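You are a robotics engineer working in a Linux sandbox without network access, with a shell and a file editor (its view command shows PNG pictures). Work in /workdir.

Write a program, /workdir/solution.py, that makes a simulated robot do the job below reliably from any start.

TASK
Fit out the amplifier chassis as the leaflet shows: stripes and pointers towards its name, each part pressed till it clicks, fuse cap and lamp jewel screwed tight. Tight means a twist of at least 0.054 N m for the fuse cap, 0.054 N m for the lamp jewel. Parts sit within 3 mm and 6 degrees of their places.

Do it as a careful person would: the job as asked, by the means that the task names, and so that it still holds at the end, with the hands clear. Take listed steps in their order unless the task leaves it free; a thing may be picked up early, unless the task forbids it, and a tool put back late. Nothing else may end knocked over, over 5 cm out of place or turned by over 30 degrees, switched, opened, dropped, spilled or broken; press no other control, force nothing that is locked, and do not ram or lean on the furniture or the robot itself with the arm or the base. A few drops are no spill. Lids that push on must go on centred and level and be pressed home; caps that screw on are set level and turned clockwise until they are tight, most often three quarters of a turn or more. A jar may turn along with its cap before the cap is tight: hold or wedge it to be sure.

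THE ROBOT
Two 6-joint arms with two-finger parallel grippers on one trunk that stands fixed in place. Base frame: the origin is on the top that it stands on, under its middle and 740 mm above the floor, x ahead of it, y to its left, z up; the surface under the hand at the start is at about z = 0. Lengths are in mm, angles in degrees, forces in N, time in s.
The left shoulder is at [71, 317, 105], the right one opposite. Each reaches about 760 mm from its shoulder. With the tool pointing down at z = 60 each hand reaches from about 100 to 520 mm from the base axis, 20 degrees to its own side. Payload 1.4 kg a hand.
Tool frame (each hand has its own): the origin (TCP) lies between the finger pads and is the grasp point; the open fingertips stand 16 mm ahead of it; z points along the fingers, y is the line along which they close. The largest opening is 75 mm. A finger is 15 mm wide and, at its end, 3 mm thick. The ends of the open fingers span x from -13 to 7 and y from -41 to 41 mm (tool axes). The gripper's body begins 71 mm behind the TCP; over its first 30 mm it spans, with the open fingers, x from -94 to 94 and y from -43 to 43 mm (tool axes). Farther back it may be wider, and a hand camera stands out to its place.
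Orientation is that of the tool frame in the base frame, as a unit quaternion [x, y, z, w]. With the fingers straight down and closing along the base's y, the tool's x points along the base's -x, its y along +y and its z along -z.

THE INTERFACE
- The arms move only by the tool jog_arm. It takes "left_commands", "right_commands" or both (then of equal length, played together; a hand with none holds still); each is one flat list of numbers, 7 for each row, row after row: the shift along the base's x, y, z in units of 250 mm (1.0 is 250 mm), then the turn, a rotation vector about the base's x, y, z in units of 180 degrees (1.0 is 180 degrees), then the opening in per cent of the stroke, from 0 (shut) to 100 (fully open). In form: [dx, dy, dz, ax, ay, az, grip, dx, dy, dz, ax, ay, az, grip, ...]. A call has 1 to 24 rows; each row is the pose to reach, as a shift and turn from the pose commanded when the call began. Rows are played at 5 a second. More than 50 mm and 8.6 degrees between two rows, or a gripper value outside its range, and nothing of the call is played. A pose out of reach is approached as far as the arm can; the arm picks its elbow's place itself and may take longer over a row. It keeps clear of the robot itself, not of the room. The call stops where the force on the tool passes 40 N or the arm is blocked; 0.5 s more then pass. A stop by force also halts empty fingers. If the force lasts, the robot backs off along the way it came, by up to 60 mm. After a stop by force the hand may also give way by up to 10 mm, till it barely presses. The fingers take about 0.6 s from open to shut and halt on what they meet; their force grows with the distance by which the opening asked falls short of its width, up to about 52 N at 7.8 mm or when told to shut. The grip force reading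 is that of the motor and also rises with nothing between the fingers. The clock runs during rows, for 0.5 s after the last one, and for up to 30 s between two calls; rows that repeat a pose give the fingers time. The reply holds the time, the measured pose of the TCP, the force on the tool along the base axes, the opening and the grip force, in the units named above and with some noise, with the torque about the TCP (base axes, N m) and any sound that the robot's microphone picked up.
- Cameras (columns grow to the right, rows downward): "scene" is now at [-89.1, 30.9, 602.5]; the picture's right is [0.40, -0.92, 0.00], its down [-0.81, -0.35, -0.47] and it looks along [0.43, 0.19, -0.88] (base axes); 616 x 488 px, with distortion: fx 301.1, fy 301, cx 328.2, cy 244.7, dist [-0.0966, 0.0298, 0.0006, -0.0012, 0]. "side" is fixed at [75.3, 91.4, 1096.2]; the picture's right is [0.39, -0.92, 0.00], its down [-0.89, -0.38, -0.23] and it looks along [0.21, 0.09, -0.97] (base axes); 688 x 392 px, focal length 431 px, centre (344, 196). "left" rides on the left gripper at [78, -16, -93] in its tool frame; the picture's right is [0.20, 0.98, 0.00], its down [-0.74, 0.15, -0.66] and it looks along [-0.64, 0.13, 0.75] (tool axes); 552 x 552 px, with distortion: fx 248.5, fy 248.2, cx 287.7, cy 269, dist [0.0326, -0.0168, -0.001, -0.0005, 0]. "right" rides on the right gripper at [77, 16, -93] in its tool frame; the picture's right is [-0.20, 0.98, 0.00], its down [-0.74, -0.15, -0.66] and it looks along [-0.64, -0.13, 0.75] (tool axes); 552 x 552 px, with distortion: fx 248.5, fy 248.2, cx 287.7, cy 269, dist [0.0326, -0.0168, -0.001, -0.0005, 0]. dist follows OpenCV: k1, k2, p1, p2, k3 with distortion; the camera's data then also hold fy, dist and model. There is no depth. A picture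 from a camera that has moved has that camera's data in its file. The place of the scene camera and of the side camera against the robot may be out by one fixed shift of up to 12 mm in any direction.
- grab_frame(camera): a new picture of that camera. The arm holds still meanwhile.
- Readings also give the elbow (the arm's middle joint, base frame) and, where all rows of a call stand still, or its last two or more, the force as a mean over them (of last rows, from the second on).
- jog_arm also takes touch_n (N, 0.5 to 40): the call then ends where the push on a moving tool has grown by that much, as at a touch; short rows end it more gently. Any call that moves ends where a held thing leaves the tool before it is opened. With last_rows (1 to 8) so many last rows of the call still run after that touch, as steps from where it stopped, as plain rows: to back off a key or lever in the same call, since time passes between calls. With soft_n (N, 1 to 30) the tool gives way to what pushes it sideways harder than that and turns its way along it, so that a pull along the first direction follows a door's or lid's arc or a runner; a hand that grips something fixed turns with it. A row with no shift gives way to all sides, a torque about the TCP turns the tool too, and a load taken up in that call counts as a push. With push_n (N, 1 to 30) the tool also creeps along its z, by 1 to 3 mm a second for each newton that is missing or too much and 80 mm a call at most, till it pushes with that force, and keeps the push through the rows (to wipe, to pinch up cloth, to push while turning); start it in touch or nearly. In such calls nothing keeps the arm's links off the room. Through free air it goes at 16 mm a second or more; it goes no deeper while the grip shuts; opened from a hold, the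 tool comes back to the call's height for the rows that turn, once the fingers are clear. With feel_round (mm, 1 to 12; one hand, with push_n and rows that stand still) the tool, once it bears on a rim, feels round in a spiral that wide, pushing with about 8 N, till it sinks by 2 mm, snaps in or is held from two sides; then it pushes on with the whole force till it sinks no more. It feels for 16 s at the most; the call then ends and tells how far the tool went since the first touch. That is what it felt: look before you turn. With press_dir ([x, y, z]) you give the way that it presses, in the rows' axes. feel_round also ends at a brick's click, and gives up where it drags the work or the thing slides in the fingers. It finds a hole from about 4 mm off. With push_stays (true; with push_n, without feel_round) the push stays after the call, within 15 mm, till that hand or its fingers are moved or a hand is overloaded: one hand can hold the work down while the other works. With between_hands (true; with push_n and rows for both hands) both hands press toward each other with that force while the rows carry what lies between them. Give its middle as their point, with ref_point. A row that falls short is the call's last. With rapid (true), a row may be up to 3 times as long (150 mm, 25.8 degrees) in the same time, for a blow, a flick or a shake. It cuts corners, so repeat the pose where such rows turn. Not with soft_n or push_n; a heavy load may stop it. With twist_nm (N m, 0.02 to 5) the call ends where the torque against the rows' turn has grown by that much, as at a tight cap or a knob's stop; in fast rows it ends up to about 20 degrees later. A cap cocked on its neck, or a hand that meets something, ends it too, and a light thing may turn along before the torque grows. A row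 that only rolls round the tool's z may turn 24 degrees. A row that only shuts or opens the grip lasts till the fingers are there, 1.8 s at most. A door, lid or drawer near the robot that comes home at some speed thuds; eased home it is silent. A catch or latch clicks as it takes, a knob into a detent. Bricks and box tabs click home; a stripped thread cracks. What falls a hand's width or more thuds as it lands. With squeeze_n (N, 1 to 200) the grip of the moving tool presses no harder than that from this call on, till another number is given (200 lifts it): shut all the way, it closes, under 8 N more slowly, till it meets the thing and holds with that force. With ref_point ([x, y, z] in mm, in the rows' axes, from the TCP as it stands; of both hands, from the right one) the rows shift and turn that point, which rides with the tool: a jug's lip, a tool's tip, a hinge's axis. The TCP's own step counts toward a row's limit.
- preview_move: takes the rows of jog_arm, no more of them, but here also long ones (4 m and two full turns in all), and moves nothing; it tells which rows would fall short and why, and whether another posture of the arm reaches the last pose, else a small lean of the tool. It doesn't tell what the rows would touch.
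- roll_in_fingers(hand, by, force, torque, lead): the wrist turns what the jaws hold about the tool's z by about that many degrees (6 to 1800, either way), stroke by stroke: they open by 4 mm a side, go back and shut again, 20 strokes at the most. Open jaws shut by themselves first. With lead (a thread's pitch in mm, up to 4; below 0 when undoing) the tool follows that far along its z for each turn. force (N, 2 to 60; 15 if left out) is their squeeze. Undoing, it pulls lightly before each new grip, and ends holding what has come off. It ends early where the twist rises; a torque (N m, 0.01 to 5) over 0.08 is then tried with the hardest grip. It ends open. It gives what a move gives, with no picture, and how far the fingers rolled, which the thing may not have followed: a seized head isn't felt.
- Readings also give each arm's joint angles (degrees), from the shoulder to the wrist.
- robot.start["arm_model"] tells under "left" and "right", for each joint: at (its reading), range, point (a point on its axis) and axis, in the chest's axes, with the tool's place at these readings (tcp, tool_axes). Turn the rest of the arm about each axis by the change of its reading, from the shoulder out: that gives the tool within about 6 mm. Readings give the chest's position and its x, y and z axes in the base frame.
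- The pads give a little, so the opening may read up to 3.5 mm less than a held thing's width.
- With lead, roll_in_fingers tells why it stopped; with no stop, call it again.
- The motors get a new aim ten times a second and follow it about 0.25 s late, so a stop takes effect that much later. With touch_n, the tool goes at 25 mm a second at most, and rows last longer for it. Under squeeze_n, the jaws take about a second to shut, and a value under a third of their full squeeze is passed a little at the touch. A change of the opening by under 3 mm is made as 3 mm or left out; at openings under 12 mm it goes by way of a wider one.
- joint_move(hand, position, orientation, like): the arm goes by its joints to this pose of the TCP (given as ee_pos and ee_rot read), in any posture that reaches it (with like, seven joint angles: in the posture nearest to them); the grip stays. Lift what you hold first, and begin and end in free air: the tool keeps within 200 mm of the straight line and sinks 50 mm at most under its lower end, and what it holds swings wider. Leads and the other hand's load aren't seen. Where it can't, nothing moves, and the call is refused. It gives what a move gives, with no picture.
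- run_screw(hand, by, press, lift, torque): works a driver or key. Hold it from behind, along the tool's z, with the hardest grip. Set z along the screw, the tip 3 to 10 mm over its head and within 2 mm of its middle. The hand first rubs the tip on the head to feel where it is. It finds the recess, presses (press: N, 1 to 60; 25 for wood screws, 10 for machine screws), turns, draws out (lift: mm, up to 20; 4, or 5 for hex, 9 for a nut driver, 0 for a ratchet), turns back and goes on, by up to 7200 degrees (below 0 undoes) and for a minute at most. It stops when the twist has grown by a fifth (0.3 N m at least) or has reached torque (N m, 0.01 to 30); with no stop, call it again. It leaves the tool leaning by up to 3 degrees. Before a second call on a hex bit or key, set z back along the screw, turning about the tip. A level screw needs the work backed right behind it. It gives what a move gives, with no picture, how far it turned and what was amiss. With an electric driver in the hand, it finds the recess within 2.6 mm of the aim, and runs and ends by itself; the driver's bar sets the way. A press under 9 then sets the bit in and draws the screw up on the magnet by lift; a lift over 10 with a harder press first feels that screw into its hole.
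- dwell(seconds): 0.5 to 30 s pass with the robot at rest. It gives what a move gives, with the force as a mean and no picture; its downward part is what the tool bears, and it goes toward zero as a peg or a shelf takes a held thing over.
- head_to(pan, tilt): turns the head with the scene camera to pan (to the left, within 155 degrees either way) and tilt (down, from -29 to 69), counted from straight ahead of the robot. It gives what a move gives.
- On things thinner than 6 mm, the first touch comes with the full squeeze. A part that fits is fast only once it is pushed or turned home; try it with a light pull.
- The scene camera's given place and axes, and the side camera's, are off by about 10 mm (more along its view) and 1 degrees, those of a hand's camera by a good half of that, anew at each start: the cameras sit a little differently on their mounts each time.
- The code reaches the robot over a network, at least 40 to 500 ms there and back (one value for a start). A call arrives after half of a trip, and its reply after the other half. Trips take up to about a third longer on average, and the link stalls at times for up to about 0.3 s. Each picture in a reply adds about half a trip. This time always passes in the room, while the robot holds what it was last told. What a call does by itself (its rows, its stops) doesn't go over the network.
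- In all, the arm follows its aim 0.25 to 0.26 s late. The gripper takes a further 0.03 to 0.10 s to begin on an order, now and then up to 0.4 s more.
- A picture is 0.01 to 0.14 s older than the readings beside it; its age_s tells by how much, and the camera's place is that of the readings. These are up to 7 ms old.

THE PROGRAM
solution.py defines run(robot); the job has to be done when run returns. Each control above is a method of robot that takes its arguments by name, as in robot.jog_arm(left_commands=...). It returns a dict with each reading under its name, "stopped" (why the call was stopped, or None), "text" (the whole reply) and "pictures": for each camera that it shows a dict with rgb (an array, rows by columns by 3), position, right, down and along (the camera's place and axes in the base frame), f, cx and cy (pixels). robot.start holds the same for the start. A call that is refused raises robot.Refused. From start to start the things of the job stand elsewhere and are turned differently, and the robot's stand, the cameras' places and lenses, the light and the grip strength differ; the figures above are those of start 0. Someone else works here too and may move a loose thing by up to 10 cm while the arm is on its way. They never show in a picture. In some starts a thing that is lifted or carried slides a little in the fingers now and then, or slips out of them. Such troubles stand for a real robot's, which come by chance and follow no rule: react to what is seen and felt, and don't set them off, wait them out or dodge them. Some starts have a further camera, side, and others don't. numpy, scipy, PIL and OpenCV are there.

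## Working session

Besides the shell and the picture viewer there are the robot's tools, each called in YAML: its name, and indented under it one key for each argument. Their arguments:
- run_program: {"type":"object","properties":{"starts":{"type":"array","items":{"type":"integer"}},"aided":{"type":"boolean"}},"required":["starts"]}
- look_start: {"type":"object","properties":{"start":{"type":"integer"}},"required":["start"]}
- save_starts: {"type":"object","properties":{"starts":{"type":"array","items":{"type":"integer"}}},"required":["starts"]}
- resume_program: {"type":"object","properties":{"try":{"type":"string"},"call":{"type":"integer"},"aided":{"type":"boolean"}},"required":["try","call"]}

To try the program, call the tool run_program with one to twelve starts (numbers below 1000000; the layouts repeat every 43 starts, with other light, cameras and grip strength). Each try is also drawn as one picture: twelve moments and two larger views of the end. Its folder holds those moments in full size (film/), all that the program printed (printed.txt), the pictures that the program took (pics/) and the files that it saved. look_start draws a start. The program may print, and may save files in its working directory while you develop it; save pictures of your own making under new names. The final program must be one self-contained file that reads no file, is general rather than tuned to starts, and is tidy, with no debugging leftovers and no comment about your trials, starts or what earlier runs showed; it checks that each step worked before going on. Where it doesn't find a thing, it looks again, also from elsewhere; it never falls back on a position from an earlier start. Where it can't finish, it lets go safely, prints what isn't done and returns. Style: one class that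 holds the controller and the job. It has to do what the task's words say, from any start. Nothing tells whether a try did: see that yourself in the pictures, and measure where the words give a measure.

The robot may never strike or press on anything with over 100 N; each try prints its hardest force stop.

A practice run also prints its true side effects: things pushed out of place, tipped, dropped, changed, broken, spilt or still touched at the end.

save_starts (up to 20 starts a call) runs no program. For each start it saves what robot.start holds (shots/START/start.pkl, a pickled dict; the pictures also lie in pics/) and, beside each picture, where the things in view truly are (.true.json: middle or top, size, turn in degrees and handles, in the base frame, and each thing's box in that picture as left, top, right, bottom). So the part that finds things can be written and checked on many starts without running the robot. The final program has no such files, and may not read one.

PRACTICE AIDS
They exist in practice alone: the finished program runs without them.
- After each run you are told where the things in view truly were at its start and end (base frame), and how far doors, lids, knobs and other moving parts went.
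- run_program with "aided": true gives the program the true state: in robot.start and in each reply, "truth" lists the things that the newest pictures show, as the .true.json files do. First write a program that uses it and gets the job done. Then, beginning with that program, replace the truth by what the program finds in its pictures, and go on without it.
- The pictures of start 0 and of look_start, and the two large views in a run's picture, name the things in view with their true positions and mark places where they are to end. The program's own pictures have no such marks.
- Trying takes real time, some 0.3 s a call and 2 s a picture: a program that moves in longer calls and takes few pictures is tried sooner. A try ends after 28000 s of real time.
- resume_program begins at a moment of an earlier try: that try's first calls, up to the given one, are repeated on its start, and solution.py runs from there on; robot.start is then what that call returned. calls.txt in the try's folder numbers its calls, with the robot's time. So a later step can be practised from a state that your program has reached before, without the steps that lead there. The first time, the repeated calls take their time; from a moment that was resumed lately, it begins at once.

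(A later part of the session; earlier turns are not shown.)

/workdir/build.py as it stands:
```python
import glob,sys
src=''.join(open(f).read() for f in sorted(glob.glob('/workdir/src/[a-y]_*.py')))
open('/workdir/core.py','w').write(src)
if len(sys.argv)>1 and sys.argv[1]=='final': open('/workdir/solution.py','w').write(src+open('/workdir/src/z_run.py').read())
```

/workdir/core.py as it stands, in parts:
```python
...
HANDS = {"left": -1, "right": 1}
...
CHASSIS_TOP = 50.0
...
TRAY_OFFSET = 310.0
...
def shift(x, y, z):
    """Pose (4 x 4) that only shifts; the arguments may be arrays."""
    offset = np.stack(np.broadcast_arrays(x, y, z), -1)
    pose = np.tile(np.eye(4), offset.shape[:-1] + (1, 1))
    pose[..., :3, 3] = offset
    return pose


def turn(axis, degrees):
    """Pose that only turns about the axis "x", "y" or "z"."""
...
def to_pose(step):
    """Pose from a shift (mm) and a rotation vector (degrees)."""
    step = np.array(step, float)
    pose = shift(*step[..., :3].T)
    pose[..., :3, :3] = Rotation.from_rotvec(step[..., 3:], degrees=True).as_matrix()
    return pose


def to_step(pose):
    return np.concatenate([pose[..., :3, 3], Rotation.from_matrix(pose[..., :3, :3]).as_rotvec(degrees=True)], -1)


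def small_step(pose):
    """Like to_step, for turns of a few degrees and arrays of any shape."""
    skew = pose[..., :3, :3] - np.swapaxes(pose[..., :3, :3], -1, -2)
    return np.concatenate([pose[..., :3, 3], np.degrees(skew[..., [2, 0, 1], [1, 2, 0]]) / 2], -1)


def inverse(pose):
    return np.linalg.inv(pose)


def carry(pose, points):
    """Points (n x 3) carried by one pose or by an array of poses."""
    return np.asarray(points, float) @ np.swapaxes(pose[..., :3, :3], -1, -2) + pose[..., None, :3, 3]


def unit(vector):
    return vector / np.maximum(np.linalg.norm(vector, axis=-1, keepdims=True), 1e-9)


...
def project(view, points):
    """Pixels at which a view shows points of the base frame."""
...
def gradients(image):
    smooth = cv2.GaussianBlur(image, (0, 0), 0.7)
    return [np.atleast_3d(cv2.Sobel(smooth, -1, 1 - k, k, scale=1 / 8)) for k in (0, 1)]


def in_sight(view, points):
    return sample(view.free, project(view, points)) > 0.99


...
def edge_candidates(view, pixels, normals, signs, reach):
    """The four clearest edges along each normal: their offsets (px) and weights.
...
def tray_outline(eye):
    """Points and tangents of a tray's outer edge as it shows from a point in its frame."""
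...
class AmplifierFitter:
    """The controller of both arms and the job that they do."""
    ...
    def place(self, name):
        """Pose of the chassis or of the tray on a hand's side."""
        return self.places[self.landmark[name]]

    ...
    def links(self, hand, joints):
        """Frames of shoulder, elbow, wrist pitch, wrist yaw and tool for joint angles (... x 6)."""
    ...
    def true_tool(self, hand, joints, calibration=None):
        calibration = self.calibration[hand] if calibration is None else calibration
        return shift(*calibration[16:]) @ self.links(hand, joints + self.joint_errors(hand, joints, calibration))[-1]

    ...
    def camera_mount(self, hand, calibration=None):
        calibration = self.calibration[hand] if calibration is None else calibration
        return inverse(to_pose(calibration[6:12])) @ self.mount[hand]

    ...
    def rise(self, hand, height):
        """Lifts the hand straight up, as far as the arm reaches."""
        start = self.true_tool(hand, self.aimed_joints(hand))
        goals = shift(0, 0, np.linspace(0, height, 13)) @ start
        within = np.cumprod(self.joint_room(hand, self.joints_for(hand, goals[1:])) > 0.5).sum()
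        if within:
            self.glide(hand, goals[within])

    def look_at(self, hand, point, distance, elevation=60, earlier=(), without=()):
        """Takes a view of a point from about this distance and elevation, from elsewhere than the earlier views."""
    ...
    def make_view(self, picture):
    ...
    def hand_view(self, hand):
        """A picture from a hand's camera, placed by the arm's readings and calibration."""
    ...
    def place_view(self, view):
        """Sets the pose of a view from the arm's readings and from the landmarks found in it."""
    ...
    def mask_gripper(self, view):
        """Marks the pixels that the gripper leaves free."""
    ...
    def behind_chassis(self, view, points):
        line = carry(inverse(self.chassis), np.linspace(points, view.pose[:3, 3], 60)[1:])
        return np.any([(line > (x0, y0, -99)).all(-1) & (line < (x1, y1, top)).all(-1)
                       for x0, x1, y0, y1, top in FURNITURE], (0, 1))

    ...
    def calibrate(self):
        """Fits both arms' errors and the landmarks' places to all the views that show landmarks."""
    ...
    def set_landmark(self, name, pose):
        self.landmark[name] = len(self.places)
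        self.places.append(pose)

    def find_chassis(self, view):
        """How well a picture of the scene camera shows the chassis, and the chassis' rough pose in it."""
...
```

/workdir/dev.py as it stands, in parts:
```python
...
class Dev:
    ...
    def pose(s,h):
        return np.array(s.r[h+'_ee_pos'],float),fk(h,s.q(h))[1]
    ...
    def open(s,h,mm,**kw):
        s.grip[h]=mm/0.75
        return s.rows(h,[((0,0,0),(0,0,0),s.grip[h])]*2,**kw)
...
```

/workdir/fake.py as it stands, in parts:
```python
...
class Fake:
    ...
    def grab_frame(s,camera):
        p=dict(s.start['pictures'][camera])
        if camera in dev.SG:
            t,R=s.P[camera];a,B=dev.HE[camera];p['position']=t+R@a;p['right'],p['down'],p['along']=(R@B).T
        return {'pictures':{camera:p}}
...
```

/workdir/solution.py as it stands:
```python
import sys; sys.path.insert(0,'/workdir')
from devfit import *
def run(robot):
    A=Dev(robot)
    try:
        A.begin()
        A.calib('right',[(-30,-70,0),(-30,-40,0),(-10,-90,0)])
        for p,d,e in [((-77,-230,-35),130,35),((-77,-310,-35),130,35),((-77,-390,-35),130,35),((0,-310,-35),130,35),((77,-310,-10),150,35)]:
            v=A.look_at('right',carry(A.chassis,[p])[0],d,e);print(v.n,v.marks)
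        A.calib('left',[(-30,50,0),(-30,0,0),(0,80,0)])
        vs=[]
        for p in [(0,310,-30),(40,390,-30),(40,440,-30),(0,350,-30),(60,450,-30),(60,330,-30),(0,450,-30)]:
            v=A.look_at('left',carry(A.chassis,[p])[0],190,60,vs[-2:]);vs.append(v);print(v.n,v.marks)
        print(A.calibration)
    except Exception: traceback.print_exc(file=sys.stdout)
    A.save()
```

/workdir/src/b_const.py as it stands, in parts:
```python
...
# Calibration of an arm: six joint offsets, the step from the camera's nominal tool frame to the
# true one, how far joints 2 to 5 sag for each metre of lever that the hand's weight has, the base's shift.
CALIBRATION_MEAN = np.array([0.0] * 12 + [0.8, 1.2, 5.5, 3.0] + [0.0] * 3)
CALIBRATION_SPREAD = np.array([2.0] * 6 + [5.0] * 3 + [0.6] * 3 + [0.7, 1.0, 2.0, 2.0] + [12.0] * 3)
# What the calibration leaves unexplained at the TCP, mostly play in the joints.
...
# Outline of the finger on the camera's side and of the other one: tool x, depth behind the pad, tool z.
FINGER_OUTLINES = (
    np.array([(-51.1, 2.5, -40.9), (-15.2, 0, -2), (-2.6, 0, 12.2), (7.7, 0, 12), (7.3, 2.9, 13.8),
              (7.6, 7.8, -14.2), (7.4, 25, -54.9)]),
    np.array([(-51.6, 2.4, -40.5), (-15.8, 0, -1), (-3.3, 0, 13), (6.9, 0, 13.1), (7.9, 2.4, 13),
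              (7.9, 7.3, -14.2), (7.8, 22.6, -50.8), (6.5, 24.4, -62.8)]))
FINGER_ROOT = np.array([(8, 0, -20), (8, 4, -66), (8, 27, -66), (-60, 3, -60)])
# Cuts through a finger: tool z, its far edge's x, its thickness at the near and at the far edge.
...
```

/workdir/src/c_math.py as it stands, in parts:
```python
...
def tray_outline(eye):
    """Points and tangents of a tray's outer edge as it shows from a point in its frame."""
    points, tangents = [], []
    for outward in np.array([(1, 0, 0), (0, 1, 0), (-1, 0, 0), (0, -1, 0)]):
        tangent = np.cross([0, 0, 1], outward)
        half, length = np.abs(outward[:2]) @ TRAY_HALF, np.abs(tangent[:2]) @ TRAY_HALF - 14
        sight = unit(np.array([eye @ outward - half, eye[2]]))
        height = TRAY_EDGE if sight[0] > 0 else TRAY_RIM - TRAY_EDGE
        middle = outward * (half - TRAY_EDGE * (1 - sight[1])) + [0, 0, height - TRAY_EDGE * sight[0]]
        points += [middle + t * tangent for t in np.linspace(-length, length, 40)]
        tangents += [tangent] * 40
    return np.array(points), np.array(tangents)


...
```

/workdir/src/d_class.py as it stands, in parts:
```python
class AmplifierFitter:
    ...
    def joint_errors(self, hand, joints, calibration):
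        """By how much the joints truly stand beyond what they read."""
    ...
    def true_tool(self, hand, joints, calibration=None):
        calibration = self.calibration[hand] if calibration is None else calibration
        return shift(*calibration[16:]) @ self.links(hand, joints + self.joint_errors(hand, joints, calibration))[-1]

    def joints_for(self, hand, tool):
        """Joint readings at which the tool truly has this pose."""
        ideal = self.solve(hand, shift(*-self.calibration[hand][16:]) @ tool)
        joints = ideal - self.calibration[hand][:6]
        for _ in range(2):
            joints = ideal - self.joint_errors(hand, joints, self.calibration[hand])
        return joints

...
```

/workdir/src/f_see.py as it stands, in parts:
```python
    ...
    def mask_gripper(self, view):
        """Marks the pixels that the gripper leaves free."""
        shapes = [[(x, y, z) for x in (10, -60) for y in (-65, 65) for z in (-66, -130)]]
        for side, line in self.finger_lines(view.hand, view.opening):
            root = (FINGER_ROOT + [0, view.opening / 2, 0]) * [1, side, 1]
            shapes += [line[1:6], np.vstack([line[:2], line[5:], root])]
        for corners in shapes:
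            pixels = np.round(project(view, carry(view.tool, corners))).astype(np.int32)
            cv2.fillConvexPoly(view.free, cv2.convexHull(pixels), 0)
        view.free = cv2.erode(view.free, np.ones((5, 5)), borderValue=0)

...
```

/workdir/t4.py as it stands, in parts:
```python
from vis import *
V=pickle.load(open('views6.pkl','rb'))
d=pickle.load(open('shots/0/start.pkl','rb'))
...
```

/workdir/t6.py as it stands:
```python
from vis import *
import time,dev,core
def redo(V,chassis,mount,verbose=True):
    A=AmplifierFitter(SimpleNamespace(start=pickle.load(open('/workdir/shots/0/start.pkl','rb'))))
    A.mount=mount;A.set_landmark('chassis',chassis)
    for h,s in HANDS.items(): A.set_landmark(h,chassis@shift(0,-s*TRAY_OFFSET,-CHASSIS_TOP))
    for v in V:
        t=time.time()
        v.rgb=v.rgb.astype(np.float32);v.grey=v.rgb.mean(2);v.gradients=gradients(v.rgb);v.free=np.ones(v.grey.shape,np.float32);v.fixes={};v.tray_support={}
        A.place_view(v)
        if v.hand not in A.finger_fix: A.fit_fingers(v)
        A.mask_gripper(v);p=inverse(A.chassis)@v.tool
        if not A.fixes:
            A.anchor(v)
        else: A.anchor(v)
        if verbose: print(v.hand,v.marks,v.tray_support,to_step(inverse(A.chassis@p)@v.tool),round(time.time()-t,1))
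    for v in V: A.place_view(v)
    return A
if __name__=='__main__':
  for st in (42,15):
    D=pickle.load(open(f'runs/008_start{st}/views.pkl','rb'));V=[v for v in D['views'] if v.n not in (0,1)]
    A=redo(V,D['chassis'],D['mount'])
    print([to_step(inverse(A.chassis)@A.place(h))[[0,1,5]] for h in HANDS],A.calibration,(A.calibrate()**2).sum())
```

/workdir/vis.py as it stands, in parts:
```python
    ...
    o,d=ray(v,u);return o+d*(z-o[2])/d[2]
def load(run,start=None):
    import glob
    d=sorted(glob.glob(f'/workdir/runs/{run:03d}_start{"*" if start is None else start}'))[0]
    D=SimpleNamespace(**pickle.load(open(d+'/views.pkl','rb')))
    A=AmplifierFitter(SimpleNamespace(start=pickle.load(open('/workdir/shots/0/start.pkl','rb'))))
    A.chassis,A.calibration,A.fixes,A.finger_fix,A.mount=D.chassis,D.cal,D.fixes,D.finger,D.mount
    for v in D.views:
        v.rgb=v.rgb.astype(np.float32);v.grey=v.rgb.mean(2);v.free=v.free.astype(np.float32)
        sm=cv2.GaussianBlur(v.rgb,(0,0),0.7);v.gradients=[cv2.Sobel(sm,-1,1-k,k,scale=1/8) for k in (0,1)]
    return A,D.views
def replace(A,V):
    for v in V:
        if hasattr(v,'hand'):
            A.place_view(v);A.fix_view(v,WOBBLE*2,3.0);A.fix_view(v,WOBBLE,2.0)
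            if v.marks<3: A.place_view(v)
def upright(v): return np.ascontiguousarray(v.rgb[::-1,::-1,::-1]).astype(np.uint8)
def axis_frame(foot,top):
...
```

```bash
cd /workdir; cat > t7.py <<'E'
from t6 import *
V6=pickle.load(open('views6.pkl','rb'))
obs=[]
for i,v in V6.items():
    if v.marks<7: continue
    v.rgb=v.rgb.astype(np.float32);v.free=np.ones(v.rgb.shape[:2],np.float32)
    A=AmplifierFitter(SimpleNamespace(start=pickle.load(open('/workdir/shots/0/start.pkl','rb'))));A.set_landmark('chassis',np.eye(4));A.mask_gripper(v)
    w=SimpleNamespace(**vars(v));w.gradients=gradients(cv2.GaussianBlur(v.rgb[...,0]-v.rgb[...,2],(0,0),.5)*1.5)
    for s in (1,-1):
        T=shift(0,s*310,-50);e=carry(inverse(T),[v.pose[:3,3]])[0];p,t=tray_outline(e);P=carry(T,p)
        ok=in_sight(v,P)&~A.behind_chassis(v,P)
        for k in range(4):
            m=ok&(np.arange(160)//40==k)
            if m.sum()<10: continue
            px=project(v,P[m]);n=unit(project(v,P[m]+.1*t[m])-px)[:,::-1]*[1,-1]
            o,wt=edge_candidates(w,px,n,-np.ones(len(px)),5);g=wt[:,0]>.6
            if g.sum()<8: continue
            out=np.cross(t[m][0],[0,0,1]);su=((project(v,P[m]+.1*out)-px)*n).sum(1)/.1;sz=((project(v,P[m]+[0,0,.1])-px)*n).sum(1)/.1
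            du=np.median(o[g,0]/su[g]);ratio=np.median(sz[g]/su[g])
            print(i,s,k,g.sum(),'du %.2f  dz/du %.2f px/mm %.2f sd %.2f'%(du,ratio,np.median(abs(su)),np.std(o[g,0]/su[g])))
E
python3 t7.py | sort -k3,3n -k2,2n
```

```text
10 -1 0 15 du 5.04  dz/du 1.02 px/mm 0.53 sd 0.30
14 -1 0 16 du 4.56  dz/du 0.80 px/mm 0.45 sd 0.49
18 -1 0 16 du 4.98  dz/du 0.89 px/mm 0.58 sd 0.24
24 -1 0 8 du 5.93  dz/du 1.19 px/mm 0.63 sd 0.66
29 -1 0 16 du 6.05  dz/du 1.34 px/mm 0.47 sd 0.58
42 -1 0 26 du 5.05  dz/du 1.16 px/mm 0.57 sd 0.33
43 -1 0 13 du 5.52  dz/du 1.14 px/mm 0.76 sd 0.10
44 -1 0 17 du 6.26  dz/du 1.54 px/mm 0.49 sd 0.25
46 -1 0 23 du 5.12  dz/du 1.17 px/mm 0.56 sd 0.13
8 -1 0 13 du 5.24  dz/du 1.09 px/mm 0.49 sd 0.42
9 -1 0 10 du 5.36  dz/du 1.14 px/mm 0.44 sd 0.14
12 1 0 14 du 4.40  dz/du 0.81 px/mm 0.53 sd 2.25
13 1 0 17 du 5.07  dz/du 0.76 px/mm 0.48 sd 0.21
18 1 0 15 du 4.97  dz/du 0.89 px/mm 0.57 sd 0.19
19 1 0 23 du 5.33  dz/du 1.18 px/mm 0.42 sd 0.37
20 1 0 17 du 5.85  dz/du 1.30 px/mm 0.46 sd 1.88
21 1 0 14 du 5.79  dz/du 1.50 px/mm 0.43 sd 5.41
22 1 0 10 du 6.71  dz/du 1.66 px/mm 0.38 sd 1.81
23 1 0 12 du 6.56  dz/du 1.66 px/mm 0.38 sd 0.49
27 1 0 19 du 5.70  dz/du 1.24 px/mm 0.53 sd 0.25
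28 1 0 14 du 7.81  dz/du 1.95 px/mm 0.32 sd 0.38
30 1 0 13 du 5.87  dz/du 1.36 px/mm 0.36 sd 0.83
31 1 0 14 du 5.93  dz/du 1.30 px/mm 0.46 sd 0.31
44 1 0 9 du 6.57  dz/du 1.54 px/mm 0.28 sd 3.72
5 1 0 20 du 5.32  dz/du 1.09 px/mm 0.60 sd 0.20
6 1 0 14 du 5.51  dz/du 1.24 px/mm 0.40 sd 0.49
7 1 0 19 du 5.37  dz/du 1.12 px/mm 0.47 sd 0.30
8 1 0 15 du 5.47  dz/du 1.09 px/mm 0.52 sd 0.25
42 -1 1 38 du 2.18  dz/du 0.20 px/mm 1.06 sd 0.14
43 -1 1 23 du 1.52  dz/du -0.03 px/mm 1.45 sd 0.06
44 -1 1 40 du 1.00  dz/du -0.12 px/mm 1.22 sd 0.11
45 -1 1 18 du 0.79  dz/du -0.18 px/mm 1.94 sd 0.07
46 -1 1 40 du 2.56  dz/du 0.33 px/mm 1.02 sd 0.16
12 1 1 10 du 5.93  dz/du 1.96 px/mm 0.34 sd 4.74
30 1 1 19 du 8.80  dz/du 2.75 px/mm 0.25 sd 6.39
43 1 1 8 du 13.44  dz/du 3.16 px/mm 0.16 sd 4.41
45 1 1 9 du 9.30  dz/du 3.13 px/mm 0.18 sd 2.99
6 1 1 16 du 5.86  dz/du 1.51 px/mm 0.47 sd 0.69
14 -1 2 14 du 3.20  dz/du 0.31 px/mm 0.96 sd 0.10
15 -1 2 40 du 4.15  dz/du 0.65 px/mm 0.54 sd 0.10
9 -1 2 18 du 2.21  dz/du -0.02 px/mm 1.55 sd 0.05
13 1 2 40 du 3.35  dz/du 0.36 px/mm 0.85 sd 0.14
19 1 2 11 du 1.83  dz/du -0.14 px/mm 1.30 sd 0.11
30 1 2 19 du 2.78  dz/du 0.09 px/mm 1.58 sd 0.07
6 1 2 28 du 1.95  dz/du -0.15 px/mm 1.24 sd 0.12
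7 1 2 14 du 2.35  dz/du -0.04 px/mm 1.56 sd 0.10
15 -1 3 25 du 10.91  dz/du 2.14 px/mm 0.25 sd 1.09
16 -1 3 20 du 8.05  dz/du 2.11 px/mm 0.33 sd 1.07
9 -1 3 19 du 6.49  dz/du 1.80 px/mm 0.40 sd 0.25
5 1 3 40 du 2.75  dz/du 0.54 px/mm 0.83 sd 0.22
6 1 3 40 du -0.12  dz/du -0.37 px/mm 0.78 sd 0.16
7 1 3 30 du -0.70  dz/du -0.51 px/mm 0.90 sd 0.42
```

```bash
cd /workdir; sed -i 's/TRAY_HALF = .*/TRAY_HALF = (129.8, 135.1)/; s/TRAY_RIM = .*/TRAY_RIM = 12.7/' src/b_const.py; sed -i 's/height = TRAY_EDGE if sight\[0\] > 0 else/height = TRAY_RIM \/ 2 if sight[0] > 0 else/' src/c_math.py; python3 build.py; python3 t7.py | awk '{print $3,$6,$8}' | sort -n | awk '{printf "%s:%s(%s) ",$1,$2,$3}'; echo; python3 t6.py
```

```text
0:-0.01(1.14) 0:-0.05(1.04) 0:-0.07(0.83) 0:-0.17(1.26) 0:-0.19(1.70) 0:-0.21(1.20) 0:-0.27(1.58) 0:-0.30(1.18) 0:-0.31(1.19) 0:-0.38(1.54) 0:0.01(1.71) 0:0.02(1.11) 0:0.03(1.17) 0:0.04(0.89) 0:0.06(1.20) 0:0.08(1.27) 0:0.09(1.11) 0:0.10(1.33) 0:0.12(1.33) 0:0.13(0.90) 0:0.13(1.37) 0:0.14(1.17) 0:0.16(0.82) 0:0.16(1.11) 0:0.25(0.90) 0:0.27(1.39) 0:0.31(1.58) 0:0.37(2.01) 0:0.71(0.78) 1:-0.04(-0.18) 1:-0.08(-0.12) 1:-0.13(2.80) 1:-0.89(3.18) 1:-0.91(1.99) 1:0.03(-0.02) 1:0.04(0.21) 1:0.06(0.34) 1:0.13(1.54) 1:3.96(3.21) 2:-0.05(-0.01) 2:0.02(0.33) 2:0.04(0.38) 2:0.06(0.67) 2:0.14(-0.03) 2:0.18(0.10) 2:0.24(-0.14) 2:0.25(-0.14) 2:0.28(0.08) 3:-0.05(-0.51) 3:-0.11(-0.37) 3:-0.30(0.55) 3:0.01(1.83) 3:0.76(2.14) 3:3.23(2.18) 
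right 17 {'right': (0.77, 63)} [ 2.45  1.84  0.2   0.99 -1.7  -0.5 ] 1.4
right 12 {} [-0.65 -2.98  0.11 -0.46  0.19  0.01] 0.8
right 13 {} [-5.06 -0.14  0.69  0.    0.04 -0.39] 0.8
right 0 {'right': (0.71, 144)} [-2.37 -0.3  -0.45  0.26 -0.05 -0.5 ] 0.7
right 0 {'right': (0.8, 98)} [-2.24  2.27 -3.37  0.08 -0.15  0.12] 0.2
right 0 {'right': (0.77, 129)} [-1.11 -1.41 -1.26  0.34 -0.4  -0.06] 0.2
right 0 {'right': (0.77, 94)} [-1.97  0.18 -1.27 -0.35 -0.26  0.14] 0.2
right 0 {'right': (0.68, 59)} [-1.43 -0.27 -1.03  0.07 -0.17  0.04] 0.1
left 15 {'left': (0.36, 36)} [-9.46 -2.03  0.35 -0.06  1.01  2.53] 1.5
left 12 {} [-2.88  1.29  0.05 -0.13 -0.26 -0.11] 0.9
left 15 {} [-6.87 -0.25  0.7  -0.15 -0.07  0.57] 1.0
left 0 {'left': (0.75, 102)} [-0.06  0.96 -0.65  0.02  0.07 -0.03] 0.4
left 0 {'left': (0.78, 85)} [-3.82  8.63  0.67 -0.68  0.16  0.09] 0.3
left 0 {'left': (0.66, 90)} [-0.49  0.5  -0.13  0.07 -0.27 -0.11] 0.2
left 0 {'left': (0.72, 110)} [ 0.84  0.46 -0.2  -0.    0.03 -0.06] 0.2
left 0 {'left': (0.65, 75)} [-3.26  3.29  0.16 -0.32 -0.12  0.11] 0.2
left 0 {'left': (0.7, 90)} [ 0.03  0.91 -0.18 -0.15 -0.15 -0.01] 0.2
left 0 {'left': (0.64, 62)} [-2.04 -1.79  0.18  0.29 -0.18 -0.12] 0.2
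[array([  2.82, 313.37,   0.17]), array([  -0.06, -310.24,   -0.12])] {'left': array([-0.28, -0.09, -0.35,  1.82, -0.73, -2.18,  0.49, -0.32,  8.52, -0.15,  0.64,  0.38,  0.75,  0.18,  4.67,  1.69,  3.6 ,  0.54, -2.15]), 'right': array([ 0.75, -0.11,  0.09, -0.33,  1.49,  0.6 , -1.16,  3.53,  0.65, -0.25,  0.07, -0.44,  1.23, -2.36,  2.51,  2.02, -3.57, -0.53, -0.36])} 278.84558696679426
right 6 {'right': (0.76, 99)} [  5.13 -17.74   0.4    3.41   1.67  -1.72] 1.0
right 15 {} [ 2.44  2.01  2.35 -0.5  -0.52 -0.02] 0.8
right 16 {} [-3.91  1.44  1.14  0.47 -0.08 -0.65] 0.7
right 9 {'right': (0.86, 60)} [-5.6   1.53  0.53  0.46 -0.35 -0.37] 0.8
right 0 {'right': (0.83, 94)} [-1.7  -1.33 -0.21  0.23 -0.51 -0.24] 0.2
right 0 {'right': (0.94, 61)} [ 0.5  -0.59 -0.03  0.03  0.13 -0.04] 0.1
right 0 {'right': (0.79, 96)} [-1.75 -0.21 -0.36 -0.01 -0.34  0.09] 0.1
right 0 {'right': (0.7, 63)} [-1.28 -0.5  -0.23  0.06 -0.16  0.  ] 0.1
left 15 {'left': (0.37, 52)} [16.33 -4.71 -2.26  0.35 -0.22 -1.35] 1.3
left 11 {} [-2.81  0.93 -1.61 -0.35 -0.4  -0.22] 0.8
left 12 {} [-3.49  1.29  0.44  0.08  0.11 -0.03] 0.8
left 0 {'left': (0.72, 107)} [-1.77  1.11 -0.92  0.14 -0.06 -0.05] 0.3
left 0 {'left': (0.75, 71)} [-3.95  0.84  0.04  0.61 -0.4  -0.18] 0.2
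left 0 {'left': (0.84, 84)} [-2.77  3.39  0.01 -0.07  0.05  0.05] 0.2
left 0 {'left': (0.65, 90)} [-1.05 -0.71 -0.23 -0.05 -0.12 -0.18] 0.2
left 0 {'left': (0.7, 115)} [-2.45  2.8   0.62 -0.15 -0.47  0.04] 0.2
left 0 {'left': (0.82, 129)} [0.08 0.67 0.32 0.21 0.04 0.09] 0.2
left 0 {'left': (0.81, 73)} [-1.63 -0.58  0.13  0.25 -0.2  -0.13] 0.2
[array([  0.43, 316.32,   0.09]), array([  -0.18, -310.14,    0.01])] {'left': array([ 0.91,  0.73, -0.1 , -0.65, -0.32,  1.86,  1.08, -2.09,  2.31,  0.16,  0.44, -0.  ,  1.16,  0.4 ,  3.69,  2.74, -5.39, -0.95,  5.24]), 'right': array([ -0.66,  -0.62,  -3.45,   7.71,   1.65,  -3.75,   3.04,  10.45,  -4.53,   0.08,   0.39,  -0.64,   1.95,  -0.25,   2.37,   1.24,   5.39,   0.94, -21.01])} 196.5208373719014
```

```bash
cd /workdir; cat > t8.py <<'E'
from t6 import *
import io,contextlib
def test(A,h):
    F=[f for f in A.fixes if f.hand==h];J,I,S,R=[np.array([getattr(f,k) for f in F]) for k in ('joints','indices','seen','root')]
    step,root=A.finger_fix[h];P0=np.array(A.places)
    for free in ([],['tx','ty','tz'],['ta','tb'],['s1'],['s6'],['s2','s3','s4','s5'],['ba','bb'],['sag6'],['l1','l2','l3'],['sx','sy']):
        def res(x):
            c=x[:19];m=x[19:25].reshape(2,3);e=dict(zip(free,x[25:]));g=lambda k:e.get(k,0)
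            pl=P0.copy();pl[1:]=pl[1:]@shift(m[:,0],m[:,1],0)@turn('z',m[:,2])
            JJ=J*(1+np.array([g('s%d'%k) for k in range(1,7)])/100)
            T0=A.true_tool(h,JJ,c)
            JJ=JJ.copy();JJ[:,5]+=g('sag6')*T0[:,2,1]
            T=A.true_tool(h,JJ,c);L=A.links(h,JJ)
            T[:,:3,3]+=g('l1')*L[0][:,:3,2]+g('l2')*L[1][:,:3,2]+g('l3')*L[2][:,:3,2]
            T=shift(*A.base[h])@turn('x',g('ba'))@turn('y',g('bb'))@shift(*-A.base[h])@T@to_pose([g('tx'),g('ty'),g('tz'),g('ta'),g('tb'),0])
            T=T@to_pose(np.c_[np.zeros((len(T),3)),g('sx')*T[:,2,1],g('sy')*T[:,2,0],np.zeros(len(T))])
            gaps=small_step(inverse(T)[:,None]@pl[I]@S@inverse(A.camera_mount(h,c)));res.g=gaps[:,0]
            return np.r_[np.einsum('nij,nj->ni',R,gaps.reshape(-1,18)).ravel(),(c-CALIBRATION_MEAN)/CALIBRATION_SPREAD,root@(c[6:12]-step),x[19:]/30]
        r=least_squares(res,np.r_[A.calibration[h],np.zeros(6+len(free))])
        print(h,len(F),free,r.x[25:],'cost',round(2*r.cost,1),r.x[12:16])
for st in (42,15):
    D=pickle.load(open(f'runs/008_start{st}/views.pkl','rb'));V=[v for v in D['views'] if v.n not in (0,1)]
    A=redo(V,D['chassis'],D['mount'],False)
    for h in HANDS: test(A,h)
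E
python3 t8.py
```

```text
left 10 [] [] cost 138.8 [0.81 0.01 4.22 0.98]
left 10 ['tx', 'ty', 'tz'] [-3.04  0.09  2.47] cost 38.4 [0.88 0.42 5.05 3.91]
left 10 ['ta', 'tb'] [0.28 0.11] cost 136.5 [ 0.8  -0.06  4.    1.  ]
left 10 ['s1'] [-1.52] cost 133.3 [0.6  0.28 4.21 1.57]
left 10 ['s6'] [-0.04] cost 138.6 [0.81 0.01 4.19 0.98]
left 10 ['s2', 's3', 's4', 's5'] [1.34 0.68 2.71 1.49] cost 125.7 [0.65 0.79 5.76 2.76]
left 10 ['ba', 'bb'] [ 0.14 -0.84] cost 123.9 [0.95 0.65 4.79 0.16]
left 10 ['sag6'] [0.46] cost 138.2 [ 0.81 -0.02  4.1   0.99]
left 10 ['l1', 'l2', 'l3'] [ 1.58 -1.3   8.62] cost 134.0 [0.84 0.37 5.84 0.83]
left 10 ['sx', 'sy'] [ 1.23 -0.23] cost 135.2 [ 0.93 -0.16  3.61  0.22]
right 8 [] [] cost 129.2 [ 1.34 -1.39  2.14  0.98]
right 8 ['tx', 'ty', 'tz'] [-2.42  0.11  3.29] cost 61.0 [ 1.07 -0.67  3.03  3.75]
right 8 ['ta', 'tb'] [0.14 0.28] cost 126.9 [ 1.34 -1.36  2.14  0.8 ]
right 8 ['s1'] [-0.22] cost 128.5 [ 1.21 -1.34  2.22  1.29]
right 8 ['s6'] [-0.04] cost 129.1 [ 1.35 -1.38  2.18  0.95]
right 8 ['s2', 's3', 's4', 's5'] [1.36 0.56 1.2  0.8 ] cost 113.4 [ 0.14 -0.35  3.91  3.14]
right 8 ['ba', 'bb'] [-0.59 -0.44] cost 92.6 [1.16 0.85 5.29 0.29]
right 8 ['sag6'] [0.1] cost 129.1 [ 1.35 -1.39  2.13  1.01]
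right 8 ['l1', 'l2', 'l3'] [ 1.29 -3.64  8.32] cost 110.9 [0.96 0.04 4.66 2.2 ]
right 8 ['sx', 'sy'] [ 0.13 -0.53] cost 127.1 [ 1.36 -1.44  1.6   0.09]
left 10 [] [] cost 85.8 [1.18 0.26 3.54 2.55]
left 10 ['tx', 'ty', 'tz'] [-1.35  1.03  5.31] cost 47.4 [1.22 0.48 4.9  3.36]
left 10 ['ta', 'tb'] [ 0.42 -0.11] cost 80.2 [1.19 0.26 3.53 2.56]
left 10 ['s1'] [-2.15] cost 78.1 [0.84 0.4  3.48 2.75]
left 10 ['s6'] [-0.02] cost 85.8 [1.18 0.26 3.55 2.55]
left 10 ['s2', 's3', 's4', 's5'] [2.7  0.97 1.35 0.37] cost 75.0 [0.58 0.73 4.87 2.92]
left 10 ['ba', 'bb'] [ 0.1  -0.87] cost 55.7 [0.96 0.74 4.02 2.34]
left 10 ['sag6'] [0.95] cost 83.9 [1.15 0.24 3.48 2.5 ]
left 10 ['l1', 'l2', 'l3'] [ 0.82 -0.88  4.04] cost 84.8 [1.23 0.48 4.28 2.55]
left 10 ['sx', 'sy'] [-0.53  0.6 ] cost 85.1 [1.13 0.35 3.99 2.77]
right 8 [] [] cost 107.5 [ 2.12 -0.39  2.45  0.67]
right 8 ['tx', 'ty', 'tz'] [-1.95  0.2   2.7 ] cost 67.0 [ 2.24 -0.04  3.58  3.89]
right 8 ['ta', 'tb'] [0.27 0.13] cost 105.0 [ 2.12 -0.46  2.31  0.55]
right 8 ['s1'] [-0.73] cost 102.2 [ 1.81 -0.19  2.5   0.7 ]
right 8 ['s6'] [0.01] cost 107.4 [ 2.11 -0.4   2.44  0.68]
right 8 ['s2', 's3', 's4', 's5'] [ 1.33 -0.18  2.08  1.47] cost 76.6 [0.76 1.13 6.59 2.98]
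right 8 ['ba', 'bb'] [-0.53 -1.09] cost 62.5 [0.47 0.63 4.37 0.48]
right 8 ['sag6'] [-1.41] cost 107.1 [ 2.16 -0.39  2.51  0.61]
right 8 ['l1', 'l2', 'l3'] [-1.28 -5.72  5.54] cost 84.7 [1.43 1.   5.2  0.7 ]
right 8 ['sx', 'sy'] [-2.52 -0.1 ] cost 106.5 [ 2.05 -0.44  2.25  0.63]
```

```bash
cd /workdir; python3 - <<'E'
import numpy as np,re
s=open('/workdir/src/b_const.py').read()
a=s.index("FINGER_OUTLINES = (");b=s.index("FINGER_ROOT")
s=s[:a]+'''FINGER_OUTLINES = (
    np.array([(-53.4, 2.5, -37.9), (-17.5, 0, 1), (-4.9, 0, 15.2), (5.4, 0, 15), (5, 2.9, 16.8),
              (5.3, 7.8, -11.2), (5.1, 25, -51.9)]),
    np.array([(-53.9, 2.4, -37.5), (-18.1, 0, 2), (-5.6, 0, 16), (4.6, 0, 16.1), (5.6, 2.4, 16),
              (5.6, 7.3, -11.2), (5.5, 22.6, -47.8), (4.2, 24.4, -59.8)]))
'''+s[b:]
s=s.replace("[(8, 0, -20), (8, 4, -66), (8, 27, -66), (-60, 3, -60)]","[(6, 0, -17), (6, 4, -63), (6, 27, -63), (-62, 3, -57)]")
open('/workdir/src/b_const.py','w').write(s)
s=open('/workdir/src/f_see.py').read()
s=s.replace("for x in (10, -60) for y in (-65, 65) for z in (-66, -130)","for x in (8, -62) for y in (-65, 65) for z in (-63, -130)")
open('/workdir/src/f_see.py','w').write(s)
E
python3 build.py; python3 t8.py | grep -v -E "s6|sag6|l1|'ta'"
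```

```text
left 10 [] [] cost 40.9 [0.88 0.36 5.   3.42]
left 10 ['tx', 'ty', 'tz'] [-0.83  0.09 -0.3 ] cost 35.2 [0.9  0.43 5.11 3.99]
left 10 ['s1'] [-1.01] cost 38.5 [0.74 0.54 4.99 3.81]
left 10 ['s2', 's3', 's4', 's5'] [ 2.23  0.78  1.96 -0.57] cost 33.4 [0.72 1.09 6.32 2.99]
left 10 ['ba', 'bb'] [ 0.08 -0.91] cost 26.4 [0.94 0.91 5.48 2.52]
left 10 ['sx', 'sy'] [ 1.04 -0.48] cost 38.1 [0.98 0.19 4.5  2.56]
right 8 [] [] cost 60.7 [ 1.08 -0.73  2.91  3.45]
right 8 ['tx', 'ty', 'tz'] [-0.16  0.1   0.41] cost 60.2 [ 1.05 -0.65  2.99  3.74]
right 8 ['s1'] [-0.1] cost 60.6 [ 1.02 -0.71  2.95  3.58]
right 8 ['s2', 's3', 's4', 's5'] [ 1.01  0.36  0.46 -0.14] cost 55.1 [ 0.25 -0.06  3.8   3.25]
right 8 ['ba', 'bb'] [-0.27 -0.71] cost 30.9 [0.98 1.13 5.76 3.61]
right 8 ['sx', 'sy'] [-0.19  0.04] cost 60.5 [ 1.05 -0.74  2.95  3.77]
left 10 [] [] cost 66.9 [1.18 0.35 4.82 3.38]
left 10 ['tx', 'ty', 'tz'] [0.88 1.03 2.14] cost 48.6 [1.24 0.43 4.88 3.34]
left 10 ['s1'] [-1.81] cost 61.5 [0.89 0.47 4.76 3.55]
left 10 ['s2', 's3', 's4', 's5'] [ 3.51  1.5   1.06 -1.37] cost 50.7 [0.5  0.74 5.91 3.13]
left 10 ['ba', 'bb'] [ 0.1  -1.09] cost 21.9 [0.91 0.92 5.37 3.11]
left 10 ['sx', 'sy'] [-0.32  0.35] cost 66.7 [1.15 0.4  5.08 3.5 ]
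right 8 [] [] cost 68.5 [2.25 0.03 3.77 4.38]
right 8 ['tx', 'ty', 'tz'] [ 0.33  0.23 -0.01] cost 67.3 [ 2.18 -0.    3.66  4.01]
right 8 ['s1'] [-0.91] cost 60.1 [1.86 0.29 3.84 4.4 ]
right 8 ['s2', 's3', 's4', 's5'] [ 1.19 -0.52  0.7  -0.58] cost 48.8 [0.75 1.26 6.26 3.22]
right 8 ['ba', 'bb'] [-0.27 -1.16] cost 32.1 [0.87 0.8  5.23 4.06]
right 8 ['sx', 'sy'] [-2.45 -0.12] cost 67.6 [ 2.19 -0.03  3.55  4.32]
```

```bash
cd /workdir; python3 - <<'E'
s=open('/workdir/src/b_const.py').read()
s=s.replace("the base's shift.","the base's step.")
s=s.replace("[0.8, 1.2, 5.5, 3.0] + [0.0] * 3)","[0.9, 0.9, 5.4, 3.3] + [0.0, 0.0, 0.0, 0.0, -0.8])")
s=s.replace("[0.7, 1.0, 2.0, 2.0] + [12.0] * 3)","[0.5, 0.6, 1.5, 1.5] + [12.0] * 3 + [0.5, 0.6])")
open('/workdir/src/b_const.py','w').write(s)
s=open('/workdir/src/d_class.py').read()
s=s.replace('''        return shift(*calibration[16:]) @ self.links(hand, joints + self.joint_errors(hand, joints, calibration))[-1]
''','''        tool = self.links(hand, joints + self.joint_errors(hand, joints, calibration))[-1]
        return self.base_step(hand, calibration) @ tool

    def base_step(self, hand, calibration):
        lean = turn("x", calibration[19]) @ turn("y", calibration[20])
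        middle = self.base[hand] + [300, 0, 0]
        return shift(*middle + calibration[16:19]) @ lean @ shift(*-middle)
''')
s=s.replace("shift(*-self.calibration[hand][16:]) @ tool","inverse(self.base_step(hand, self.calibration[hand])) @ tool")
open('/workdir/src/d_class.py','w').write(s)
E
python3 build.py; python3 t6.py
```

```text
right 17 {'right': (0.77, 63)} [ 4.68  1.77 -3.11  0.79 -1.06 -0.32] 1.6
right 12 {} [ 1.03  0.5  -1.16 -0.44  0.22  0.11] 0.9
right 13 {} [-0.65 -0.06  0.44 -0.15 -0.24 -0.19] 0.8
right 0 {'right': (0.71, 141)} [-0.05 -0.14  4.86 -0.18  0.01 -0.16] 0.8
right 0 {'right': (0.79, 97)} [-0.8   1.03 -2.51 -0.06 -0.26  0.09] 0.2
right 0 {'right': (0.77, 130)} [ 0.74  0.17 -0.18 -0.04  0.08  0.23] 0.3
right 0 {'right': (0.78, 93)} [ 0.15  0.68  0.34 -0.26  0.04  0.11] 0.1
right 0 {'right': (0.68, 59)} [ 0.02 -0.25 -0.12  0.03  0.01  0.08] 0.2
left 15 {'left': (0.39, 37)} [-7.92  0.15 -3.18 -0.22  1.83  2.5 ] 1.6
left 12 {} [-1.74 -0.88 -0.42  0.1  -0.77 -0.24] 1.2
left 15 {} [-2.24 -0.53  0.19  0.01 -0.19  0.35] 1.0
left 0 {'left': (0.75, 102)} [ 0.56  0.16  0.46  0.03  0.19 -0.02] 0.4
left 0 {'left': (0.8, 84)} [-2.46  4.39  1.45 -0.39  0.08  0.03] 0.4
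left 7 {'left': (0.66, 89)} [-1.16 -2.01 -1.17 -0.04  0.25  0.02] 0.5
left 0 {'left': (0.75, 109)} [-0.07  0.18  0.4  -0.12  0.1  -0.03] 0.2
left 0 {'left': (0.72, 74)} [ 0.07  0.38  0.11 -0.06  0.06  0.07] 0.2
left 0 {'left': (0.77, 89)} [-0.11  0.62  0.16 -0.1  -0.02 -0.04] 0.2
left 0 {'left': (0.67, 62)} [-0.1   0.53  0.04 -0.14  0.02  0.09] 0.2
[array([  0.  , 310.03,   0.11]), array([   0.08, -310.29,   -0.11])] {'left': array([-0.7 ,  0.01, -0.84,  2.74, -0.98, -2.61,  2.27, -0.35,  6.28, -0.25,  0.24,  0.2 ,  1.07,  0.65,  5.27,  3.35,  4.58, -0.17,  0.01,  0.13, -0.91]), 'right': array([ 0.65,  0.24, -0.31, -0.95,  1.05,  1.06,  0.52,  3.69, -0.9 , -0.29, -0.14, -0.17,  0.98,  0.89,  5.49,  3.75, -4.59,  0.18,  6.1 , -0.22, -0.72])} 60.30043854534459
right 6 {'right': (0.76, 99)} [  7.25 -17.79  -3.34   3.38   2.55  -1.73] 1.2
right 15 {} [ 4.82 -0.88  2.21 -0.38 -0.82 -0.32] 0.9
right 16 {} [-0.52  0.91  0.73  0.16 -0.05 -0.44] 1.0
right 9 {'right': (0.86, 60)} [ 0.01 -0.27 -1.57 -0.11 -0.21 -0.16] 0.8
right 9 {'right': (0.84, 92)} [ 0.38  0.91 -0.49  0.05 -0.1  -0.06] 0.2
right 0 {'right': (0.93, 60)} [ 0.73  0.13  0.23  0.02  0.19 -0.03] 0.2
right 0 {'right': (0.8, 95)} [-0.6  -0.   -0.65 -0.   -0.17  0.04] 0.1
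right 0 {'right': (0.71, 63)} [ 0.14  0.33  0.16 -0.07  0.01  0.03] 0.1
left 15 {'left': (0.4, 43)} [21.17 -0.66 -7.01  0.03  0.43 -1.82] 1.5
left 12 {} [ 1.2  -5.93  5.13 -0.46 -0.25 -0.46] 0.9
left 12 {} [ 1.48  0.96  0.13  0.61 -0.1  -0.28] 1.0
left 0 {'left': (0.72, 108)} [-0.12 -0.32 -0.09  0.12 -0.02 -0.01] 0.4
left 0 {'left': (0.76, 72)} [-0.    0.19  0.05 -0.   -0.   -0.04] 0.2
left 0 {'left': (0.88, 85)} [ 0.46 -0.19  0.32  0.12  0.14 -0.03] 0.2
left 0 {'left': (0.7, 91)} [-0.39 -0.83  0.12 -0.03 -0.12 -0.06] 0.2
left 0 {'left': (0.72, 112)} [ 0.17  2.09  1.02 -0.03 -0.26  0.  ] 0.3
left 0 {'left': (0.85, 130)} [ 0.11  0.39  0.12  0.13 -0.07 -0.06] 0.2
left 0 {'left': (0.82, 73)} [-0.29  0.23 -0.04 -0.03 -0.06  0.02] 0.2
[array([ -1.36, 310.18,   0.04]), array([  -0.04, -309.92,    0.  ])] {'left': array([ 0.5 ,  0.38, -0.74,  1.  , -0.8 ,  1.61,  2.96, -2.12, -0.32,  0.15,  0.01, -0.09,  0.98,  0.8 ,  5.29,  3.36, -4.99, -2.12,  4.1 ,  0.09, -1.16]), 'right': array([-0.92, -0.15,  0.  ,  4.66,  1.01, -3.84,  5.11, 10.52, -7.15,  0.21,  0.3 , -0.43,  0.95,  0.73,  5.1 ,  3.89,  4.98,  2.12, -0.61, -0.17, -1.21])} 51.05757030248766
```

```bash
cd /workdir; python3 - <<'E'
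import json,glob
for s in range(43):
    th={(t['name'],tuple(t['centre'])):t for f in glob.glob(f'shots/{s}/pics/*.true.json') for t in json.load(open(f))['things']}.values()
    k=[t for t in th if t['name']=='control knob'];x0=k[0]['centre'][0];yc=max(t['centre'][1] for t in k)+230
    print(s,int(x0),int(yc),' '.join(f"{t['name'][:3]}({t['centre'][0]-x0:.0f},{t['centre'][1]-yc:.0f},{t['centre'][2]:.0f})t{t['tilt']}" for t in th if t['tilt']>0),end=' | ')
E
cat > devfit.py <<'E'
"""development subclass: logs views and replies"""
import sys; sys.path.insert(0,'/workdir')
from core import *
import core,pickle,time,traceback
np.set_printoptions(precision=2,suppress=True,linewidth=170)
class Dev(AmplifierFitter):
    def __init__(s,robot):
        s.log=[];s.tag='';s.t0=time.process_time();super().__init__(robot)
    def grab(s,camera):
        r=s.robot.grab_frame(camera=camera);v=s.make_view(r['pictures'][camera]);v.truth=r.get('truth');v.camera=camera;v.tag=s.tag
        v.n=len(s.log);s.log.append(v);return v
    def save(s):
        out=[]
        for v in s.log:
            w=SimpleNamespace(**{k:x for k,x in vars(v).items() if k not in('gradients','grey','colour','odds','ground')});w.rgb=v.rgb.astype(np.uint8);w.free=v.free.astype(np.uint8);out.append(w)
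        pickle.dump(dict(views=out,state={k:getattr(s,k) for k in ('places','landmark','calibration','fixes','finger_fix','mount')}),open('views.pkl','wb'))
    def begin(s):
        c=s.find_chassis(s.make_view(s.robot.start['pictures']['scene']))[1];s.set_landmark('chassis',c)
        for h,k in HANDS.items(): s.set_landmark(h,c@shift(0,-k*TRAY_OFFSET,-CHASSIS_TOP))
        s.unseen=[(-160,170,150,560,62),(-130,130,-445,-175,25)]
        for h in HANDS: s.hand_view(h);s.rise(h,45)
    def views(s,h,pts,d,e=62):
        vs=[]
        for p in pts: vs.append(s.look_at(h,carry(s.chassis,[p])[0],d,e,vs[-3:]))
        return vs
E
cat > solution.py <<'E'
import sys; sys.path.insert(0,'/workdir')
from devfit import *
def run(robot):
    A=Dev(robot)
    try:
        A.begin()
        A.views('right',[(-30,-70,0),(-30,-70,0)],190)
        A.views('right',[(0,-290,-30),(30,-310,-30),(-20,-330,-30)],210)
        A.views('left',[(-30,50,0),(-30,50,0)],190)
        A.views('left',[(0,290,-20),(30,330,-20),(40,430,-30),(0,440,-30)],220)
        print([v.marks for v in A.log],[to_step(inverse(A.chassis)@A.place(h))[[0,1,5]] for h in HANDS],(A.calibrate()**2).sum().round())
    except Exception: traceback.print_exc(file=sys.stdout)
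    A.save()
E
python3 - <<'E'
s=open('/workdir/vis.py').read()
a=s.index("def load(");b=s.index("def upright")
s=s[:a]+'''def load(run,start=None):
    import glob
    d=sorted(glob.glob(f'/workdir/runs/{run:03d}_start{"*" if start is None else start}'))[0]
    D=pickle.load(open(d+'/views.pkl','rb'))
    A=AmplifierFitter(SimpleNamespace(start=pickle.load(open('/workdir/shots/0/start.pkl','rb'))))
    vars(A).update(D['state'])
    for v in D['views']:
        v.rgb=v.rgb.astype(np.float32);v.grey=v.rgb.mean(2);v.free=v.free.astype(np.float32);v.gradients=gradients(v.rgb)
        if hasattr(v,'hand'): A.place_view(v)
    return A,D['views']
'''+s[b:]
open('/workdir/vis.py','w').write(s)
E
python3 fake.py 10
```

```text
0 340 200  | 1 340 250 rec(57,424,23)t86 | 2 340 250 rec(61,421,23)t86 | 3 290 250  | 4 340 200 rec(60,420,23)t86 | 5 340 200 fil(-12,423,21)t90 rec(80,423,24)t86 | 6 340 0 rec(80,431,25)t97 | 7 290 100 fil(-13,423,21)t90 | 8 340 200 fil(-13,423,21)t90 pow(84,355,21)t92 | 9 290 150 fil(8,423,21)t90 | 10 340 300 rec(60,428,25)t93 pow(81,369,33)t73 | 11 340 250 fil(-2,428,21)t90 rec(108,323,24)t86 | 12 340 200  | 13 340 100 rec(82,424,23)t86 | 14 340 150 fil(18,422,21)t90 | 15 340 0 rec(-1,569,19)t86 | 16 290 200 rec(96,420,24)t86 pow(2,486,16)t92 | 17 340 200  | 18 340 200 rec(73,543,19)t86 | 19 340 200  | 20 340 0 rec(89,430,25)t96 pow(82,355,21)t92 | 21 290 200 fil(-16,422,21)t90 | 22 341 252 rec(69,421,23)t86 | 23 340 200 fil(11,422,23)t92 | 24 290 100  | 25 340 200  | 26 340 150 rec(54,422,23)t86 pow(84,356,21)t92 | 27 340 200 pow(85,351,21)t92 | 28 340 150 rec(5,430,26)t94 pow(87,342,21)t92 | 29 290 150 rec(67,422,24)t86 | 30 340 250  | 31 340 0 rec(101,414,26)t92 | 32 340 0 fil(7,533,17)t90 rec(104,349,25)t95 | 33 340 200 fil(4,424,21)t90 | 34 340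 250 fil(34,426,21)t90 rec(109,419,25)t95 | 35 290 150 fil(40,415,22)t90 | 36 340 250 fil(0,424,21)t90 | 37 290 200 rec(72,424,23)t86 | 38 340 250  | 39 340 200 rec(73,423,23)t86 | 40 343 198 rec(55,428,24)t86 | 41 340 150 rec(92,420,24)t85 | 42 340 100 fil(99,461,24)t103 rec(45,477,21)t101 pow(85,342,21)t92 | [0, 0, 0, 0, 0, 0, 0, 0, 0, 0, 0, 0, 0] [array([  0., 310.,   0.]), array([   0., -310.,    0.])] 5.0
264
```

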